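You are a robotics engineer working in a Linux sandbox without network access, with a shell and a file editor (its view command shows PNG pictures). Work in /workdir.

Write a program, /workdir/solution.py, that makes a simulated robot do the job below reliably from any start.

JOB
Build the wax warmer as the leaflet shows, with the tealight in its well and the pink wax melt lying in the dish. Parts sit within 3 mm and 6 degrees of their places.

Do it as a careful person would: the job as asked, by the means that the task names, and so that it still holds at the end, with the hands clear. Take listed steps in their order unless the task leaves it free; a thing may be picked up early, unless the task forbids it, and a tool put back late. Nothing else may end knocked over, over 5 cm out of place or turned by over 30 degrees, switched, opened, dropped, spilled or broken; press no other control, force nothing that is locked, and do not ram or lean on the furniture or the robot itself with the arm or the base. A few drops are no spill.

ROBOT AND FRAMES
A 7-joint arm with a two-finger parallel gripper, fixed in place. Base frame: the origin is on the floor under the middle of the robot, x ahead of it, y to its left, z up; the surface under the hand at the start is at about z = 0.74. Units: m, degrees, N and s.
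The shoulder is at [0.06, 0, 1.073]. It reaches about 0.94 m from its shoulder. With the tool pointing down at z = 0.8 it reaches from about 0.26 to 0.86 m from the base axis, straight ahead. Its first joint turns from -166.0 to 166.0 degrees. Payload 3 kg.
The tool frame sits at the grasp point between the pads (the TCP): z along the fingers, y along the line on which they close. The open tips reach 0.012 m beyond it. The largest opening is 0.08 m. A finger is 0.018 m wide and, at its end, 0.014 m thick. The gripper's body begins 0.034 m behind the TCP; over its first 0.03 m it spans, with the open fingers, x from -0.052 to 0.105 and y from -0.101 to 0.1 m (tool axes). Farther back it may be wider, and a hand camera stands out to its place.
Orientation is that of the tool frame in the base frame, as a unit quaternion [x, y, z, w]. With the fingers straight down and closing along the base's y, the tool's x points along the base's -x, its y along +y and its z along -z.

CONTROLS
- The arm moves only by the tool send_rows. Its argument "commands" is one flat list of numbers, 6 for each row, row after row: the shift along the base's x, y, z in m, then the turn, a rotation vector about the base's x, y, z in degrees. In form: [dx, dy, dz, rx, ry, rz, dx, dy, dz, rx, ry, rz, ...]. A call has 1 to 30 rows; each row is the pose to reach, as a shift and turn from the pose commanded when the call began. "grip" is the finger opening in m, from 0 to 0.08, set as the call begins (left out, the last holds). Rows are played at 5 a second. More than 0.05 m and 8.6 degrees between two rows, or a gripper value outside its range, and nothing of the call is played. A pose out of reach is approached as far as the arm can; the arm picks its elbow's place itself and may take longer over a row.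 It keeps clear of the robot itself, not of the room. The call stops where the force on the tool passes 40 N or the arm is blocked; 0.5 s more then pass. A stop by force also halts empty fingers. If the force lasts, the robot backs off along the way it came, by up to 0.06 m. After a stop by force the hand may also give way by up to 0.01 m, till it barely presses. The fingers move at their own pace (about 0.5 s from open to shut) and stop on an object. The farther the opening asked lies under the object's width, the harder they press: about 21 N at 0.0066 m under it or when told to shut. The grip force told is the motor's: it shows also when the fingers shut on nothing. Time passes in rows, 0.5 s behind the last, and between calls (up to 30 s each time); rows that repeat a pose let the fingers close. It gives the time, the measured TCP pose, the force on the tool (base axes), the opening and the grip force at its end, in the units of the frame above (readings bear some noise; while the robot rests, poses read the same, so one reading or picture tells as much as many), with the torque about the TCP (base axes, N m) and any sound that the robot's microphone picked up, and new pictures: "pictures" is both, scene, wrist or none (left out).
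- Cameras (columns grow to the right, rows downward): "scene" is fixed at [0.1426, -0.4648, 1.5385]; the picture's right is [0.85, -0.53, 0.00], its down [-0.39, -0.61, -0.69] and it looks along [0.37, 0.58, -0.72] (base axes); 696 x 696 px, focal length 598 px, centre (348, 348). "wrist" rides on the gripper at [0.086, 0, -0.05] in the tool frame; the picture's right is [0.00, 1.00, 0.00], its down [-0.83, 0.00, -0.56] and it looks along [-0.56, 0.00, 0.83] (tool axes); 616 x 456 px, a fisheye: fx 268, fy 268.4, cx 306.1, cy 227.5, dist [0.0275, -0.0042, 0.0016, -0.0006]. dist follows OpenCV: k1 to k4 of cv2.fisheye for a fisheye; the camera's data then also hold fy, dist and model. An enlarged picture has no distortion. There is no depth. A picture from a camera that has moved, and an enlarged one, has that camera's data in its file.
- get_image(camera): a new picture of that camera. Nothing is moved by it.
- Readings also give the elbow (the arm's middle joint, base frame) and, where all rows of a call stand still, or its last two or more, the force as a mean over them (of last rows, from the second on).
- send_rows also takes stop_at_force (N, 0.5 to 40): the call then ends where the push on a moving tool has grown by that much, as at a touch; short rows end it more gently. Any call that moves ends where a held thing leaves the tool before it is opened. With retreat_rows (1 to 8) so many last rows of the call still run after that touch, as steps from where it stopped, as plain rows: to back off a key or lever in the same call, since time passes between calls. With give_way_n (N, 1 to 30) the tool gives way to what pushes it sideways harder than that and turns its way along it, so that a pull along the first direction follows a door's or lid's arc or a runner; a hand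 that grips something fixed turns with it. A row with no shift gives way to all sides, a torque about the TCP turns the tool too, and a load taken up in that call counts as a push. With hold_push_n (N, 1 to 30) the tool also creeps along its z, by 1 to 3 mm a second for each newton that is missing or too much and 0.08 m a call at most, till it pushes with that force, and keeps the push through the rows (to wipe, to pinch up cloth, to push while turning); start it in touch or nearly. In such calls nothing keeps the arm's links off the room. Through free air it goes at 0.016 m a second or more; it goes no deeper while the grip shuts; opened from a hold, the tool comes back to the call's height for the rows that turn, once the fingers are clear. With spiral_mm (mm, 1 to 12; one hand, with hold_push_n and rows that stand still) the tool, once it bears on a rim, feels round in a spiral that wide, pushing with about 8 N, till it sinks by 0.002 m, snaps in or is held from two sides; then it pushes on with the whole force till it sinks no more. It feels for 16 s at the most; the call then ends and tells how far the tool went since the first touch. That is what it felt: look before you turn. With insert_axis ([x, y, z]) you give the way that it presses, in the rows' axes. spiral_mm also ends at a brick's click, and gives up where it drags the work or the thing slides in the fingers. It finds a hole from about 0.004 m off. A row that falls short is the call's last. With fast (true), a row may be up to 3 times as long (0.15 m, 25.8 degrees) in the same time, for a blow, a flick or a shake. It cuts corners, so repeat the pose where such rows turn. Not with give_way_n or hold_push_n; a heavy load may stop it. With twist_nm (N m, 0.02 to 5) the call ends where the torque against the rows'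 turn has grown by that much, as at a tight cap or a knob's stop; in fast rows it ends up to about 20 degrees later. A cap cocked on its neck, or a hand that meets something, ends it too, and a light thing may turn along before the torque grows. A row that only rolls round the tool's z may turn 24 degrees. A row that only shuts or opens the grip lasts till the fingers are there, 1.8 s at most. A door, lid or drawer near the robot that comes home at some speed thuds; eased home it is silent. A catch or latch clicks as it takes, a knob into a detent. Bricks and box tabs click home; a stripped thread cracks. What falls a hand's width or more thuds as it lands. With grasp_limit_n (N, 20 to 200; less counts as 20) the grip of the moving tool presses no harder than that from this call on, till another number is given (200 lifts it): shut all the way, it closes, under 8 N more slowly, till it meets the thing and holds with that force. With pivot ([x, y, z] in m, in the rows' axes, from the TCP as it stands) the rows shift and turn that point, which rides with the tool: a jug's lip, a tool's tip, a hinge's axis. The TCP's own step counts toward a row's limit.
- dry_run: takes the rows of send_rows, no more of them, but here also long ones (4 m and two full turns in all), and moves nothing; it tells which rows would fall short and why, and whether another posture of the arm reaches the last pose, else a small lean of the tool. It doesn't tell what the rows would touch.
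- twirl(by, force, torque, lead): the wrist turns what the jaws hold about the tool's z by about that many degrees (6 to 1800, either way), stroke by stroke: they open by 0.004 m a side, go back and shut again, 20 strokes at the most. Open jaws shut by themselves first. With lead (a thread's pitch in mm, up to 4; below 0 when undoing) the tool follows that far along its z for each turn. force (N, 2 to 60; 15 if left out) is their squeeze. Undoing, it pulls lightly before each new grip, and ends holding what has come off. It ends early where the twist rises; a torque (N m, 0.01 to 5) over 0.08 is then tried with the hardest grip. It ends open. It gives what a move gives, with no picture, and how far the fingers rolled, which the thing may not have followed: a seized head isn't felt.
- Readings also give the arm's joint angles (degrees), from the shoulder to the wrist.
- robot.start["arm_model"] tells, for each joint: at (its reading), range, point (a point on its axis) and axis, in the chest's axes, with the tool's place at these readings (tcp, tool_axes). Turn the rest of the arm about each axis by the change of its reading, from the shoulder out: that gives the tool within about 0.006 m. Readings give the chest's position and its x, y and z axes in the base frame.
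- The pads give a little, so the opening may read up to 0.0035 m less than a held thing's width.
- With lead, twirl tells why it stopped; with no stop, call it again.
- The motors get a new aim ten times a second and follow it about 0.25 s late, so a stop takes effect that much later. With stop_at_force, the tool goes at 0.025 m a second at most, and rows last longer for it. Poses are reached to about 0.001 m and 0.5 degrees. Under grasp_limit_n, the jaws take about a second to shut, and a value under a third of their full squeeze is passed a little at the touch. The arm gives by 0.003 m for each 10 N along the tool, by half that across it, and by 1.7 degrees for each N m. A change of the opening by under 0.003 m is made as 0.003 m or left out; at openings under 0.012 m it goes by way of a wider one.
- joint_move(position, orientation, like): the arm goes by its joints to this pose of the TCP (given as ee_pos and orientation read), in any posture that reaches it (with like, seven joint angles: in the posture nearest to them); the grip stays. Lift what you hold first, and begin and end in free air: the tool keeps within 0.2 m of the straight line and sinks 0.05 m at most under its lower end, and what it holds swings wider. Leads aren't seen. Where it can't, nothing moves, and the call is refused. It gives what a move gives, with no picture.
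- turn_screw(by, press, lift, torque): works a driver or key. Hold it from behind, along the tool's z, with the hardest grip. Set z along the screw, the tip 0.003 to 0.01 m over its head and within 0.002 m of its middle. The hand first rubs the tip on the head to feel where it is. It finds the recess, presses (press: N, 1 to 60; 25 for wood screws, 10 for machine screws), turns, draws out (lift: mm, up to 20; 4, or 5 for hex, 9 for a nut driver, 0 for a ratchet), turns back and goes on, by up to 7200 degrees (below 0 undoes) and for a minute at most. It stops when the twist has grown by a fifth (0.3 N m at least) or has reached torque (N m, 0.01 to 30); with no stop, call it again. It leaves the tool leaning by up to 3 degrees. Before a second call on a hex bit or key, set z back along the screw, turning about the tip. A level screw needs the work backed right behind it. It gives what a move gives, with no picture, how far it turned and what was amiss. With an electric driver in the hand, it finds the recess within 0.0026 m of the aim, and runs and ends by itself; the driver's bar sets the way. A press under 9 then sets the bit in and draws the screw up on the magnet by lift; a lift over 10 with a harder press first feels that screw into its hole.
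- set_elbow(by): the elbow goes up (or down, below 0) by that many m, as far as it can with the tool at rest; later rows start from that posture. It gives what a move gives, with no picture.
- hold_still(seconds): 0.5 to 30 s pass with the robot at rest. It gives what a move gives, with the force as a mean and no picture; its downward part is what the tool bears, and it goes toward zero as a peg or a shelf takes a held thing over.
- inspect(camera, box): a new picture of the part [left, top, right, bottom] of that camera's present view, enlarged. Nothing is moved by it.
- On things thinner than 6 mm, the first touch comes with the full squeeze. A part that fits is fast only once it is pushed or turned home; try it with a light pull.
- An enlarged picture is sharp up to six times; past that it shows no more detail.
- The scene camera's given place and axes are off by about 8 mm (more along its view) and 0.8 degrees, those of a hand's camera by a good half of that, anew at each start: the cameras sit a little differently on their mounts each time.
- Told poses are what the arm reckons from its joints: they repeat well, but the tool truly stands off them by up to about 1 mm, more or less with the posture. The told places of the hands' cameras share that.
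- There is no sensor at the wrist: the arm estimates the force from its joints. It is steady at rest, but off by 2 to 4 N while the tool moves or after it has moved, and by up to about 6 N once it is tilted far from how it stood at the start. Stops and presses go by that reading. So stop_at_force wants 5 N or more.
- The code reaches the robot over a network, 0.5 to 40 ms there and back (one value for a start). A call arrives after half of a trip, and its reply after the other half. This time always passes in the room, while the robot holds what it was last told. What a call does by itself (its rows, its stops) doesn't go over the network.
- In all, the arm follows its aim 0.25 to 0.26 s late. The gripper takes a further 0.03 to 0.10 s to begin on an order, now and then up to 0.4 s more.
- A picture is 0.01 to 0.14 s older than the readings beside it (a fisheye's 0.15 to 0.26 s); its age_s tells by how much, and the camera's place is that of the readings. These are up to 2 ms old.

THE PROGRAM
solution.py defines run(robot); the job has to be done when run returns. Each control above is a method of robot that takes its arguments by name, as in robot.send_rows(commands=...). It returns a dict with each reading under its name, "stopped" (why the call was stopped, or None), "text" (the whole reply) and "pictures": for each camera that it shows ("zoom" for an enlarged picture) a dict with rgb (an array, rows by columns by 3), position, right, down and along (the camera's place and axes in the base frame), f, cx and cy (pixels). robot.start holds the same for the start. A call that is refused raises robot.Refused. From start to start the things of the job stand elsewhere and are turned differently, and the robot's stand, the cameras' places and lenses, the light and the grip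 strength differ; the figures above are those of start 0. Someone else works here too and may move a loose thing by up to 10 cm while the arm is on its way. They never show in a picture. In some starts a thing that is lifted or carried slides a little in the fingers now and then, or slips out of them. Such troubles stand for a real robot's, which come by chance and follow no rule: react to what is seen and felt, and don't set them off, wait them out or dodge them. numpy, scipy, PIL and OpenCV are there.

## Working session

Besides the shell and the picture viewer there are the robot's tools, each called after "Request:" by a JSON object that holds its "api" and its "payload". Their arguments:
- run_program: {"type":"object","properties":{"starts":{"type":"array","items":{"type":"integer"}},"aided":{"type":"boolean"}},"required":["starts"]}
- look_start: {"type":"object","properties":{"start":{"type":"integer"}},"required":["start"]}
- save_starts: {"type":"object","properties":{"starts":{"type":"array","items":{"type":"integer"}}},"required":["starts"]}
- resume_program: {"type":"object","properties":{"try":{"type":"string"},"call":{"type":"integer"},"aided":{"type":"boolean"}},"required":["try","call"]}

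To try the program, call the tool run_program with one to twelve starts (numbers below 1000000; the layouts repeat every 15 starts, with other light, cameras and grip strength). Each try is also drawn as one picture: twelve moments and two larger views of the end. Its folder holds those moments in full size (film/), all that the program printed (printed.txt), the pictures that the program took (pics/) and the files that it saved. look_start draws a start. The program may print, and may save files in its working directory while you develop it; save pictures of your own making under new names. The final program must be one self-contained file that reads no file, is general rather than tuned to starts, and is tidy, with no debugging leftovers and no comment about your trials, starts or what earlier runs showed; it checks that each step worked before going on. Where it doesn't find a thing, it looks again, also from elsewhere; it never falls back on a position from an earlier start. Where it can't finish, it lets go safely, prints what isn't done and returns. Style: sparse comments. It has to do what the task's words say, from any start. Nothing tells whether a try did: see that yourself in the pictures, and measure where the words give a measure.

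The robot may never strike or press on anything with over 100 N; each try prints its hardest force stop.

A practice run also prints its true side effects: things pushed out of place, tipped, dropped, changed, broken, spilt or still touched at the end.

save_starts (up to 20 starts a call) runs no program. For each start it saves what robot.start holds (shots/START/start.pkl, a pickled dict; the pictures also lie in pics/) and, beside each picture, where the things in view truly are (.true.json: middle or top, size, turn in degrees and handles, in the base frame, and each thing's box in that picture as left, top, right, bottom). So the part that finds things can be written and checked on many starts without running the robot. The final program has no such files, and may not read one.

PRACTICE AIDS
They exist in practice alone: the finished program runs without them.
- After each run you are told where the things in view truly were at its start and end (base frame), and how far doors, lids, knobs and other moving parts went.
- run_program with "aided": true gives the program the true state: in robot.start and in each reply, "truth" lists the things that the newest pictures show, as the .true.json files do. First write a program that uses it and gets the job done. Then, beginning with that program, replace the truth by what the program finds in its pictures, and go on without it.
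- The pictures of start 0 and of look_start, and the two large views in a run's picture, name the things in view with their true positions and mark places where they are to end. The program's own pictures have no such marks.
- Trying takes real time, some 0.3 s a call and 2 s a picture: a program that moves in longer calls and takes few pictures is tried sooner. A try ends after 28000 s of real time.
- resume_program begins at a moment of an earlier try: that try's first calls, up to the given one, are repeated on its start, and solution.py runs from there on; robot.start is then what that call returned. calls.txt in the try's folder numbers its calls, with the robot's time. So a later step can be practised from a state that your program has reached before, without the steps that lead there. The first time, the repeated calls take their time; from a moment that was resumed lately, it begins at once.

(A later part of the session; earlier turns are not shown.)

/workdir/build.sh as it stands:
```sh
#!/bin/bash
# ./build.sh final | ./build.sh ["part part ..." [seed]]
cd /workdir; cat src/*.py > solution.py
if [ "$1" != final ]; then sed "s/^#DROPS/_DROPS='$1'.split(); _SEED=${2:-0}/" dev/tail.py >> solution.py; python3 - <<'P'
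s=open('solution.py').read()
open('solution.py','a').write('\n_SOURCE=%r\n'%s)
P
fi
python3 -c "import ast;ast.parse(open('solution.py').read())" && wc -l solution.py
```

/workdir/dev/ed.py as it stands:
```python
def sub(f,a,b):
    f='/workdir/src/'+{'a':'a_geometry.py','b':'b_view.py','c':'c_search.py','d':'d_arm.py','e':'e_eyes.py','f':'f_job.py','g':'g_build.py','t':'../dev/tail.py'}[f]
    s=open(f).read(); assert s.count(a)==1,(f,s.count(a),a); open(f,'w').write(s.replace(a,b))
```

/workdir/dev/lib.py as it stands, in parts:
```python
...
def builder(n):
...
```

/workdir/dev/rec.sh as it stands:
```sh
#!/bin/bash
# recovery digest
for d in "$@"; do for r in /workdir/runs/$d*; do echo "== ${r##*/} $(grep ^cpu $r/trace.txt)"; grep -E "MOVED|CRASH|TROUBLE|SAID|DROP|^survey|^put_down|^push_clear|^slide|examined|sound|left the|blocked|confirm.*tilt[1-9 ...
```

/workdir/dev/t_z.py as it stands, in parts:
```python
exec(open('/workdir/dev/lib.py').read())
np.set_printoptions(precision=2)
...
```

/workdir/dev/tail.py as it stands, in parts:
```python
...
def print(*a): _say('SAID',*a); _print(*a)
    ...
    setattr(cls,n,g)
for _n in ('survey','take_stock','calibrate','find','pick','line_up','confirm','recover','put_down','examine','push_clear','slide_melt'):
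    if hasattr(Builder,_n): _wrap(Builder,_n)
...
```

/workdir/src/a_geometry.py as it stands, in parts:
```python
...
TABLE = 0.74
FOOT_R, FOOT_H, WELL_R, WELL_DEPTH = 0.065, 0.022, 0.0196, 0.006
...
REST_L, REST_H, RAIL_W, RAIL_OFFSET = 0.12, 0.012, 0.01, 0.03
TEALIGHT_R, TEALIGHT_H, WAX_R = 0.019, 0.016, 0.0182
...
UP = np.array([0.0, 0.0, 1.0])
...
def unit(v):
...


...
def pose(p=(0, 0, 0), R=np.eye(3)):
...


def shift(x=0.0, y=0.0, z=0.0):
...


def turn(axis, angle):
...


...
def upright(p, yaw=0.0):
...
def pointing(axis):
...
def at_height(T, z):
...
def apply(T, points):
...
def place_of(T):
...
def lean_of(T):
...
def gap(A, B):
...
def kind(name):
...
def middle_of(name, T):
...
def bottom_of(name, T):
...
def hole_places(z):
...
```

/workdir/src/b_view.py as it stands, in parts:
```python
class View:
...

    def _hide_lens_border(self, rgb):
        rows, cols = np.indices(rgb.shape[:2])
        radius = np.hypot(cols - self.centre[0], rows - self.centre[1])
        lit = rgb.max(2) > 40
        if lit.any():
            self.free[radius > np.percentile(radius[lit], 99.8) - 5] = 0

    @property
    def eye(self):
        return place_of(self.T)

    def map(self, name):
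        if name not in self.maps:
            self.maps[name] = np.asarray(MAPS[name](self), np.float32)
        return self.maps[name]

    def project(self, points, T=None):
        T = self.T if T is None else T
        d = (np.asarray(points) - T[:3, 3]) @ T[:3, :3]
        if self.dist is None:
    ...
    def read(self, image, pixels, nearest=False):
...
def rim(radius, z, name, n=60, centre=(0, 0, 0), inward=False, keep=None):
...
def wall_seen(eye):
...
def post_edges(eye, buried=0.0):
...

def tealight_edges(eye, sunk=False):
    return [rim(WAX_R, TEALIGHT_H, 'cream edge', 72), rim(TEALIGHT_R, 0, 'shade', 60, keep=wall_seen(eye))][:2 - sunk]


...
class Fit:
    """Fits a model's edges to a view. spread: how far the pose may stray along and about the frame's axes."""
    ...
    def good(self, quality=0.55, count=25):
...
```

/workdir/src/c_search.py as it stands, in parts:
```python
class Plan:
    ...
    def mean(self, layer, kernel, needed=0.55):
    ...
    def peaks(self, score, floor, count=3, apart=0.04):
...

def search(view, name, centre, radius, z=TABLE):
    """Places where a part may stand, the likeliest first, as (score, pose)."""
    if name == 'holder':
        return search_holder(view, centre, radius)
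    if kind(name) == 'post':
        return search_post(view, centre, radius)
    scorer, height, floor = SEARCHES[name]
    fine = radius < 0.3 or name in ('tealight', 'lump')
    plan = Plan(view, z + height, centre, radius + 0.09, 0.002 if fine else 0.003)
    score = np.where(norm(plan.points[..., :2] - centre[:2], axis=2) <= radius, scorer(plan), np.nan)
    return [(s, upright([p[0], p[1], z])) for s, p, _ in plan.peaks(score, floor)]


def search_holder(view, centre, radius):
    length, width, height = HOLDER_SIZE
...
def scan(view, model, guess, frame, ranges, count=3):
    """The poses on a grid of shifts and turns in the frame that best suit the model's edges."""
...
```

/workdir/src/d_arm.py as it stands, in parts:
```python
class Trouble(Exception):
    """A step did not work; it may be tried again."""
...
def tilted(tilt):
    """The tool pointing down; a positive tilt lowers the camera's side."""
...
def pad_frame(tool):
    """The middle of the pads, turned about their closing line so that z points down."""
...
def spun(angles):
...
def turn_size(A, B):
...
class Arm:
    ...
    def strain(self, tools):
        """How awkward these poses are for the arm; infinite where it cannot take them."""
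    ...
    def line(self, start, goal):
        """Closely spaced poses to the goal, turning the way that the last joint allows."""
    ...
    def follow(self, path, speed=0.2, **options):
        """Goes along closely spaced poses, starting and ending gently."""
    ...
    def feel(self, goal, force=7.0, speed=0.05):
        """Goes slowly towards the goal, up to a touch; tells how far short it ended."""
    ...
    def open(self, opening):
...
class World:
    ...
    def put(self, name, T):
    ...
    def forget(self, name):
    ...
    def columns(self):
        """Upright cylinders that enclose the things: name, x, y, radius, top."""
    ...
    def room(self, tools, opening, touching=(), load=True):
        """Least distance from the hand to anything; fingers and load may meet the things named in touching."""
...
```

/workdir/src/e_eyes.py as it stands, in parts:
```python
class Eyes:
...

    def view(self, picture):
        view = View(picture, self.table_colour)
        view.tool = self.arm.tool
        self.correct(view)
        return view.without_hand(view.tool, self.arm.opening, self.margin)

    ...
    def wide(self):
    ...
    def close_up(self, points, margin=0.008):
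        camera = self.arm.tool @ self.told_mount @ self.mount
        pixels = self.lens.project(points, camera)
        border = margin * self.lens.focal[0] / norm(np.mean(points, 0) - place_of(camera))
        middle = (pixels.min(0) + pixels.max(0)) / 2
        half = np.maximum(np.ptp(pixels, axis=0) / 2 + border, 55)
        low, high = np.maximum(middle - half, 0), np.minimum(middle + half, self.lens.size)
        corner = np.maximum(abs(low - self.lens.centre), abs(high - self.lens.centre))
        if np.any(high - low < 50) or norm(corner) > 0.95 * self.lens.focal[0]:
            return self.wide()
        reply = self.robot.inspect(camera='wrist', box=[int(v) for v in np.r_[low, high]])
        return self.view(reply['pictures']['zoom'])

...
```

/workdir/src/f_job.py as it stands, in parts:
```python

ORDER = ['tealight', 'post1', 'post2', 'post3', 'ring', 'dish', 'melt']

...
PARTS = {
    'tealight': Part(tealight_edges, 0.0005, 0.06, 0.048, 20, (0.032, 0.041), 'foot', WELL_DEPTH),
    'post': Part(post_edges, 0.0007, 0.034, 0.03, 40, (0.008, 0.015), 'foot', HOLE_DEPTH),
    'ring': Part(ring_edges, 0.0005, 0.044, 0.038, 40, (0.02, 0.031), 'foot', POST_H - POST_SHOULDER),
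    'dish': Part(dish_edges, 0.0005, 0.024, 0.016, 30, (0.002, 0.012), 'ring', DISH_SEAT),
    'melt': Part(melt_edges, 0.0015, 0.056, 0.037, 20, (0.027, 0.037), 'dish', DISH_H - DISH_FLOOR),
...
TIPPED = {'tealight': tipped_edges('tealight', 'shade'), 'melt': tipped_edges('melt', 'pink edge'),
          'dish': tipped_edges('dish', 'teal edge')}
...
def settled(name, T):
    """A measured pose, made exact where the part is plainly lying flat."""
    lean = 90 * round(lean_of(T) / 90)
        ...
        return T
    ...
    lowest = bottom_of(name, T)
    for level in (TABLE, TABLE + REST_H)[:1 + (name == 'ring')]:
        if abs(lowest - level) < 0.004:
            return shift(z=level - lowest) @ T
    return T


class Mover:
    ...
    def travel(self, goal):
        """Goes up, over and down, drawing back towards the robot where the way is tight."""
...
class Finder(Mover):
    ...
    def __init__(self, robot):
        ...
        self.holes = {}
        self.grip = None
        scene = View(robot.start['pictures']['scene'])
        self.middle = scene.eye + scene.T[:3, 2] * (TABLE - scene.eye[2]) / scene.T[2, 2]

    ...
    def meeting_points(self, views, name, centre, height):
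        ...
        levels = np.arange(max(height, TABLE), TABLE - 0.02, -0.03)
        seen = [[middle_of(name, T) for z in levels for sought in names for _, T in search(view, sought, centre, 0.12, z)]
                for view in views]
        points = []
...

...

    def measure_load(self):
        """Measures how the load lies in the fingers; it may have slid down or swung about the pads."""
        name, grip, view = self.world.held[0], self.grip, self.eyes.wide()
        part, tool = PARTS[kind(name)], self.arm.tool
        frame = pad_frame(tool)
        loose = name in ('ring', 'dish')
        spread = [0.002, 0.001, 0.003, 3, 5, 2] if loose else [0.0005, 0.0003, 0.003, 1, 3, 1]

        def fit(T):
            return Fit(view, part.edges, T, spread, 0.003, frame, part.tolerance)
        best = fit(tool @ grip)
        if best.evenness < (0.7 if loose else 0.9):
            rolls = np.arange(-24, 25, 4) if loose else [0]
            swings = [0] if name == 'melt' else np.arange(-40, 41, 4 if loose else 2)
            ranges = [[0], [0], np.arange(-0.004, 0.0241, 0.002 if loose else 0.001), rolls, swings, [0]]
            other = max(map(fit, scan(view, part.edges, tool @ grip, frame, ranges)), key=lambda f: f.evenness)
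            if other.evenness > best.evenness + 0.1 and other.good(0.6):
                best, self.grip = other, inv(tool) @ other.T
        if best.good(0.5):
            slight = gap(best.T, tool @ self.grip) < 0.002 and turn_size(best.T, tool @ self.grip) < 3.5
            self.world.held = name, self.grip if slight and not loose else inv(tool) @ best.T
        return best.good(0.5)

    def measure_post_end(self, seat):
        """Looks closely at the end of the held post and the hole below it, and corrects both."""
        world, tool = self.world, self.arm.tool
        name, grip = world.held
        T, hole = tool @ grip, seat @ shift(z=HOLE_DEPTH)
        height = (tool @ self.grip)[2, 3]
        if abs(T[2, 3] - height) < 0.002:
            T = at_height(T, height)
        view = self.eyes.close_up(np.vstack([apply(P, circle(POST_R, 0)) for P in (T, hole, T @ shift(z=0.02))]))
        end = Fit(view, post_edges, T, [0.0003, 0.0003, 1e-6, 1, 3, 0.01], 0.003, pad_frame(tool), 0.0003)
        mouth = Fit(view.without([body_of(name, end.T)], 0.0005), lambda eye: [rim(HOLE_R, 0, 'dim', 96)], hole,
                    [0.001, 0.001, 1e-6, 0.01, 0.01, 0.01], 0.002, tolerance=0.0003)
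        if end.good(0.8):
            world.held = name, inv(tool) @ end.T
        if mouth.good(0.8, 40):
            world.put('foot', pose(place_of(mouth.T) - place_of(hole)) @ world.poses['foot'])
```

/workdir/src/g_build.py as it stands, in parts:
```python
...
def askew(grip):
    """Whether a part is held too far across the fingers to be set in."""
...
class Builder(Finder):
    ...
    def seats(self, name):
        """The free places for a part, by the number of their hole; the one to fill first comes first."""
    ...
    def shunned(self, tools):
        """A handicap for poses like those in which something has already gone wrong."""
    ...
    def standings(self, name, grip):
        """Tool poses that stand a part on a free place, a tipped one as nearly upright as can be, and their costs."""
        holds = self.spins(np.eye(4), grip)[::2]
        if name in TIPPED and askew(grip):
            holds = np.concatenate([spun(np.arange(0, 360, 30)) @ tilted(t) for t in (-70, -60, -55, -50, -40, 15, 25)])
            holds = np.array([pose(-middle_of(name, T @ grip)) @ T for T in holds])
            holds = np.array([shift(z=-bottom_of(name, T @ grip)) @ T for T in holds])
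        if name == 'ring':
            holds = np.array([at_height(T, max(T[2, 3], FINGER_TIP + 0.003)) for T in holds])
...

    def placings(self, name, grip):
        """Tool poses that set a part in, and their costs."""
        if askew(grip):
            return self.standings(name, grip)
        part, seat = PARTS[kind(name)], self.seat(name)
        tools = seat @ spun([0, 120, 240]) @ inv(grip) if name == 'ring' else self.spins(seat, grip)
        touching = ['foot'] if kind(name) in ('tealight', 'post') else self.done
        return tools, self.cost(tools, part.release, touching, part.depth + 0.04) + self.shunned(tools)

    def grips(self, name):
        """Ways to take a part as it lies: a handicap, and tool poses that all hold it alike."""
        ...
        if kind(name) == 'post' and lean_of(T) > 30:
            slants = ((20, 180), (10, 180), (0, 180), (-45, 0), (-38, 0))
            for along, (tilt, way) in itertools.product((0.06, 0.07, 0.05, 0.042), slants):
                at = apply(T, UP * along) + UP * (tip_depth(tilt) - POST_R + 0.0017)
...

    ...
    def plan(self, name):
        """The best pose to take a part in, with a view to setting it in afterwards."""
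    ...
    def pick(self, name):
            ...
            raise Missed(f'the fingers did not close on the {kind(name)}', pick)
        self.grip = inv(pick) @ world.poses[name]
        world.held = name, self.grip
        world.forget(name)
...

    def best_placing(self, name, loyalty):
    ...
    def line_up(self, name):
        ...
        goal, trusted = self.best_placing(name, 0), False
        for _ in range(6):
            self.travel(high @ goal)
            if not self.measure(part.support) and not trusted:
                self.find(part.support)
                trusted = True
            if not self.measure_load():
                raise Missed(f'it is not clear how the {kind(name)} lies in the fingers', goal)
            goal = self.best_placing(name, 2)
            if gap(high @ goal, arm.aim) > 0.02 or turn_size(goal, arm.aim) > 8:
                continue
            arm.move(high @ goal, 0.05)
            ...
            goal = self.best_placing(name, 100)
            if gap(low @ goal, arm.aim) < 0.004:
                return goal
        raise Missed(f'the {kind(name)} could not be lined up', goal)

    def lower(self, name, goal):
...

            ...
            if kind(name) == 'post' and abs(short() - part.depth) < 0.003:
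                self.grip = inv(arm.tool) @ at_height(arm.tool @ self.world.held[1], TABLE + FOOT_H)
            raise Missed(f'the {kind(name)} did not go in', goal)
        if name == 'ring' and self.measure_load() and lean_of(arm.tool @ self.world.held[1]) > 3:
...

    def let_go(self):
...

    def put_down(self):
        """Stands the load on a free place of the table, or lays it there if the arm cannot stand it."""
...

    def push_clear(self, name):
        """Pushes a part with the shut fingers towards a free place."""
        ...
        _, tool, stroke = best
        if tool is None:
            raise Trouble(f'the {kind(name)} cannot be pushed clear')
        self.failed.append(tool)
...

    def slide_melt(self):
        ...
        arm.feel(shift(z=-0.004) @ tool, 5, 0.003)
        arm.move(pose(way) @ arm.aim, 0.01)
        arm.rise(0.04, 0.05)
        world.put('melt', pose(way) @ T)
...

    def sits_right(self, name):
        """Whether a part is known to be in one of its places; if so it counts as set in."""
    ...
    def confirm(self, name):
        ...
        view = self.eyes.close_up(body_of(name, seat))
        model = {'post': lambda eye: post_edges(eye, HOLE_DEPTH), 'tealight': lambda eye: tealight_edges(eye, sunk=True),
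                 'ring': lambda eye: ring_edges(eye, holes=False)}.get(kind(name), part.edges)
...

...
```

View /workdir/a.png

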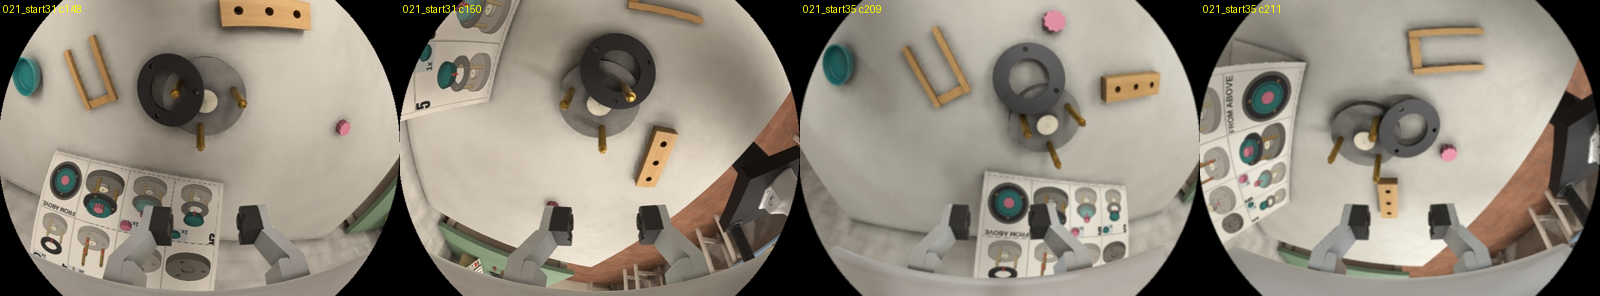

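```bash
cd /workdir; cat > /tmp/e.py <<'E'
exec(open('dev/ed.py').read())
sub('c','''def search(view, name, centre, radius, z=TABLE):''','''def search(view, name, centre, radius, z=TABLE, strictness=1.0):''')
sub('c','''plan.peaks(score, floor)]


def search_holder''','''plan.peaks(score, floor * strictness)]


def search_holder''')
sub('f','''        seen = [[middle_of(name, T) for z in levels for sought in names for _, T in search(view, sought, centre, 0.12, z)]
                for view in views]''','''        seen = [[middle_of(name, T) for z, sought in itertools.product(levels, names)
                 for _, T in search(view, sought, centre, 0.12, z, 0.35 if name == 'ring' else 0.8)] for view in views]''')
sub('f','''    for level in (TABLE, TABLE + REST_H)[:1 + (name == 'ring')]:
        if abs(lowest - level) < 0.004:
            return shift(z=level - lowest) @ T
''','''    for level, within in ((TABLE, 0.004), (TABLE + REST_H, 0.004 * (name == 'ring')), (TABLE + FOOT_H, 0.002)):
        if abs(lowest - level) < within:
            return shift(z=level - lowest) @ T
''')
sub('f','''0.0007, 0.034, 0.03, 40''','''0.0007, 0.027, 0.027, 40''')
s=open('src/f_job.py').read()
a=s.index("    def measure_load("); b=s.index("    def measure_post_end")
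s=s[:a]+'''    def measure_load(self):
        """Measures how the load lies in the fingers; it may have slid down or swung about the pads."""
        name, view, tool = self.world.held[0], self.eyes.wide(), self.arm.tool
        part, frame, known = PARTS[kind(name)], pad_frame(tool), tool @ self.grip
        loose = name in ('ring', 'dish')
        spread = [0.002, 0.001, 0.003, 3, 5, 2] if loose else [0.0005, 0.0003, 0.003, 1, 3 if kind(name) == 'post' else 1, 1]
        model = (lambda eye: tealight_edges(eye, wall=False)) if name == 'tealight' else part.edges
        if kind(name) == 'post':
            model = shaft_edges

        def fit(T):
            return Fit(view, model, T, spread, 0.003, frame, part.tolerance)
        best = fit(known)
        if best.evenness < (0.7 if loose else 0.8):
            slides, swings = np.arange(-0.004, 0.0241, 0.002 if loose else 0.001), np.arange(-40, 41, 4 if loose else 2)
            moves = [(slides, np.arange(-24, 25, 4), swings)] if loose else [(slides, [0], [0])]
            if kind(name) == 'post':
                moves += [([0], [0], swings), (slides, [0], swings)]
            for move in moves:
                others = scan(view, model, known, frame, [[0], [0], *move, [0]])
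                other = max(map(fit, others), key=lambda f: f.evenness)
                if other.evenness > best.evenness + 0.1 and other.good(0.6):
                    best, self.grip, self.shifted = other, inv(tool) @ other.T, True
        if best.good(0.5):
            slight = gap(best.T, tool @ self.grip) < 0.002 and turn_size(best.T, tool @ self.grip) < 3.5
            self.world.held = name, self.grip if slight and not loose else inv(tool) @ best.T
        return best.good(0.5)

    def note_touch(self, height):
        """Corrects the held post's pose: its end touches at this height, on the line along which it was seen."""
        name, grip = self.world.held
        tool, eye = self.arm.tool, place_of(self.eyes.camera)
        T = tool @ grip
        end = eye + (place_of(T) - eye) * (height - eye[2]) / (T[2, 3] - eye[2])
        pinched = apply(T, UP * apply(inv(T), place_of(pad_frame(tool)))[2])
        self.grip, self.shifted = inv(tool) @ pose(end) @ pointing(unit(pinched - end)), False
        self.world.held = name, self.grip

'''+s[b:]
open('src/f_job.py','w').write(s)
sub('f','''        self.grip = None
''','''        self.grip, self.shifted = None, False
''')
sub('f','''        end = Fit(view, post_edges, T,''','''        end = Fit(view, shaft_edges, T,''')
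sub('b','''def tealight_edges(eye, sunk=False):
    return [rim(WAX_R, TEALIGHT_H, 'cream edge', 72), rim(TEALIGHT_R, 0, 'shade', 60, keep=wall_seen(eye))][:2 - sunk]''',
'''def shaft_edges(eye):
    return post_edges(eye)[:2]


def tealight_edges(eye, wall=True):
    return [rim(WAX_R, TEALIGHT_H, 'cream edge', 72)] + [rim(TEALIGHT_R, 0, 'shade', 60, keep=wall_seen(eye))] * wall''')
sub('g','''tealight_edges(eye, sunk=True)''','''tealight_edges(eye, wall=False)''')
sub('e','''    def view(self, picture):''','''    @property
    def camera(self):
        return self.arm.tool @ self.told_mount @ self.mount

    def view(self, picture):''')
sub('e','''        camera = self.arm.tool @ self.told_mount @ self.mount
        pixels = self.lens.project(points, camera)
        border = margin * self.lens.focal[0] / norm(np.mean(points, 0) - place_of(camera))''','''        pixels = self.lens.project(points, self.camera)
        border = margin * self.lens.focal[0] / norm(np.mean(points, 0) - place_of(self.camera))''')
sub('g','''        if name in TIPPED and askew(grip):
            holds = np.concatenate([spun(np.arange(0, 360, 30)) @ tilted(t) for t in (-70, -60, -55, -50, -40, 15, 25)])
            holds = np.array([pose(-middle_of(name, T @ grip)) @ T for T in holds])
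            holds = np.array([shift(z=-bottom_of(name, T @ grip)) @ T for T in holds])
''','''        if askew(grip):
            level = min(range(-70, 30), key=lambda t: abs((tilted(t) @ grip)[2, 2]))
            for tilt in (-70, -60, -55, -50, -40, 15, 25) if name in TIPPED else [level]:
                T = pose(-middle_of(name, tilted(tilt) @ grip)) @ tilted(tilt)
                holds = np.concatenate([holds, spun(np.arange(0, 360, 30)) @ shift(z=-bottom_of(name, T @ grip)) @ T])
''')
sub('g','''        """Tool poses that stand a part on a free place, a tipped one as nearly upright as can be, and their costs."""''','''        """Tool poses that put a part on a free place, as nearly upright as can be, and their costs."""''')
sub('g','''        return tools, self.cost(tools, part.release, touching, part.depth + 0.04) + self.shunned(tools)''','''        return tools, self.cost(tools, part.release, touching + [name], part.depth + 0.04) + self.shunned(tools)''')
sub('g','''itertools.product((0.06, 0.07, 0.05, 0.042), slants)''','''itertools.product((0.06, 0.07, 0.05, 0.042, 0.025, 0.008), slants)''')
sub('g','''        self.grip = inv(pick) @ world.poses[name]
''','''        self.grip, self.shifted = inv(pick) @ world.poses[name], False
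''')
sub('g','''        for _ in range(6):
            self.travel(high @ goal)''','''        for _ in range(6):
            if askew(self.world.held[1]):
                break
            if kind(name) == 'post' and self.shifted:
                self.touch_down()
                goal = self.best_placing(name, 0)
            self.travel(high @ goal)''')
sub('g','''            if gap(high @ goal, arm.aim) > 0.02 or turn_size(goal, arm.aim) > 8:
                continue''','''            if gap(high @ goal, arm.aim) > 0.02 or turn_size(goal, arm.aim) > 8 or kind(name) == 'post' and self.shifted:
                continue''')
sub('g','''            if gap(low @ goal, arm.aim) < 0.004:
                return goal''','''            if gap(low @ goal, arm.aim) < 0.004 and not (kind(name) == 'post' and self.shifted):
                return goal''')
sub('g','''                self.grip = inv(arm.tool) @ at_height(arm.tool @ self.world.held[1], TABLE + FOOT_H)
''','''                self.note_touch(TABLE + FOOT_H)
''')
s=open('src/g_build.py').read()
a=s.index("    def put_down("); b=s.index("    def push_clear")
s=s[:a]+'''    def touch_down(self):
        """Lowers the load onto a free place of the table. One camera cannot tell a post's slide from a swing; this can."""
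        arm, world = self.arm, self.world
        name = world.held[0]

        def place(near=None):
            tools, cost = self.standings(name, world.held[1])
            if np.isinf(cost.min()):
                raise Trouble(f'there is no place to put the {kind(name)} down')
            if near is not None:
                cost += turn_size(tools, near) / 5 + norm(place_of(tools) - place_of(near), axis=1) * 100
            return tools[cost.argmin()]
        goal = place()
        for _ in range(3):
            self.travel(shift(z=0.04) @ goal)
            standing = kind(name) == 'post' and lean_of(goal @ world.held[1]) < 10
            if standing and self.measure_load():
                goal = place(goal)
                self.travel(shift(z=0.03) @ goal)
            arm.feel(shift(z=0.025 if self.shifted else 0.005) @ goal)
            touched = arm.feel(shift(z=-0.025 if self.shifted else -0.006) @ goal, speed=0.008) > 0.001
            if standing and touched:
                self.note_touch(TABLE)
            if not standing or lean_of(arm.tool @ world.held[1]) < 3.5:
                return
            goal = place(goal)

    def put_down(self):
        self.touch_down()
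        self.lost.add(self.world.held[0])
        self.let_go()

'''+s[b:]
open('src/g_build.py','w').write(s)
sub('g','''        if tool is None:
            raise Trouble(f'the {kind(name)} cannot be pushed clear')''','''        if tool is None or bottom_of(name, T) > TABLE + 0.03:
            raise Trouble(f'the {kind(name)} cannot be pushed clear')''')
sub('g','''        arm.move(pose(way) @ arm.aim, 0.01)
''','''        arm.follow(arm.line(arm.aim, pose(way) @ arm.aim), 0.005, hold_push_n=5)
''')
sub('t',"""'push_clear','slide_melt')""","""'push_clear','slide_melt','touch_down')""")
E
python3 /tmp/e.py; ./build.sh "ring dish melt" 2; sed -i 's/\^slide|/^slide|^touch|/; s/|confirm\.\*tilt\[1-9\]//' dev/rec.sh
cat > /tmp/t4.py <<'E'
exec(open('dev/lib.py').read())
def setup(n,done):
    b=builder(n); places = [np.r_[T[:2, 3], TABLE] for k, T in b.world.poses.items() if kind(k) != 'post']
    b.table_places = np.array([(a + c + d) / 3 for a, c, d in itertools.combinations_with_replacement(places, 3)])
    return b
def seat(b,k,h=None):
    s=b.seats(k); h=h if h is not None else next(iter(s)); b.world.forget(k); b.world.put(k,s[h]); assert b.sits_right(k)
def tryplan(b,name):
    t0=time.time(); T=b.world.poses[name]
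    try:
        p=b.plan(name); g=inv(p)@T; tools,c=b.placings(name,g); G=tools[c.argmin()]
        print(name,'pick tilt %.0f at %s'%(np.degrees(np.arcsin(-p[2,0])),apply(inv(T),place_of(p))*1e3),'put lean %.0f cost %.1f'%(lean_of(G@g),c.min()),'%.1fs'%(time.time()-t0))
    except Trouble as e: print(name,e)
b=setup(26,0); seat(b,'tealight')
P=apply(b.world.poses['foot'],hole_places(0))
for k,xy in(('post1',(.429,.483)),('post2',(.509,.482))): seat(b,k,int(norm(P[:,:2]-xy,axis=1).argmin()))
b.world.forget('post3'); b.world.put('post3',upright([.490,.4235,.768],86)@turn('y',90)); tryplan(b,'post3')
b=setup(31,0)
for k in ORDER[:4]: seat(b,k)
b.world.put('ring',upright([.54,.57,.764],-46)@turn('y',20)@shift(z=-.003)); tryplan(b,'ring')
b.world.put('ring',upright([.51,.605,.832],-46)); tryplan(b,'ring')
E
python3 /tmp/t4.py
```

```text
2163 solution.py
post3 the post cannot be reached
ring pick tilt 29 at [ 12.2245 -42.632   14.5805] put lean 0 cost 0.4 0.2s
ring pick tilt -0 at [35.8799 26.0683  5.    ] put lean 0 cost 0.1 0.1s
```

```bash
cd /workdir; cat > /tmp/e.py <<'E'
exec(open('dev/ed.py').read())
sub('g','''            slants = ((20, 180), (10, 180), (0, 180), (-45, 0), (-38, 0))
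            for along, (tilt, way) in itertools.product((0.06, 0.07, 0.05, 0.042, 0.025, 0.008), slants):''','''            alongs, tilts = (0.06, 0.07, 0.05, 0.042, 0.025, 0.008), (20, 10, 0, -25, -38, -45)
            for along, tilt, way in itertools.product(alongs, tilts, (180, 0)):''')
E
python3 /tmp/e.py; ./build.sh "ring dish melt" 2; python3 /tmp/t4.py
```

```text
2163 solution.py
post3 the post cannot be reached
ring pick tilt 29 at [ 12.2245 -42.632   14.5805] put lean 0 cost 0.4 0.2s
ring pick tilt -0 at [35.8799 26.0683  5.    ] put lean 0 cost 0.1 0.1s
```

```bash
cd /workdir; cat >> /tmp/t4.py <<'E'
b=setup(26,0); seat(b,'tealight')
for k,xy in(('post1',(.429,.483)),('post2',(.509,.482))): seat(b,k,int(norm(P[:,:2]-xy,axis=1).argmin()))
b.world.forget('post3'); b.world.put('post3',upright([.490,.4235,.768],86)@turn('y',90))
print([(c[0],np.round(c[1:],3)) for c in b.world.columns() if c[0] in('foot','tealight','post1','post2')])
for h,p in b.grips('post3'):
    r=b.world.room(p,.027,['post3','table'],False)[0]
    if r>-.004: print('%.1f room %.4f strain %.1f'%(h,r,b.arm.strain(p)[0]),np.round(p[0,:3,3],3),np.round(p[0,:3,2],2), b.placings('post3',inv(p[0])@b.world.poses['post3'])[1].min())
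E
python3 /tmp/t4.py | tail -n +4 | head -20
```

```text
[('foot', array([0.469, 0.46 , 0.065, 0.762])), ('tealight', array([0.469, 0.46 , 0.019, 0.772])), ('post1', array([0.429, 0.483, 0.006, 0.832])), ('post2', array([0.509, 0.483, 0.006, 0.832]))]
2.1 room -0.0039 strain inf [0.491 0.431 0.778] [-0.02 -0.34 -0.94] 46.995573428451856
2.1 room -0.0021 strain 1.0 [0.491 0.431 0.778] [ 0.02  0.34 -0.94] 46.150190883709925
2.2 room 0.0002 strain inf [0.491 0.431 0.777] [-0.01 -0.17 -0.98] 45.688944784948525
2.2 room -0.0027 strain 0.3 [0.491 0.431 0.777] [ 0.01  0.17 -0.98] 46.325353180876895
2.4 room -0.0008 strain inf [0.491 0.431 0.776] [ 0.  0. -1.] 45.424036678666255
2.8 room -0.0007 strain 1.7 [0.491 0.431 0.778] [ 0.03  0.42 -0.91] 45.467412770829235
3.0 room 0.0008 strain 2.1 [0.491 0.431 0.779] [ 0.04  0.61 -0.79] 46.065372083350184
3.2 room -0.0003 strain 2.3 [0.491 0.431 0.779] [ 0.05  0.71 -0.71] 47.60201753401924
```

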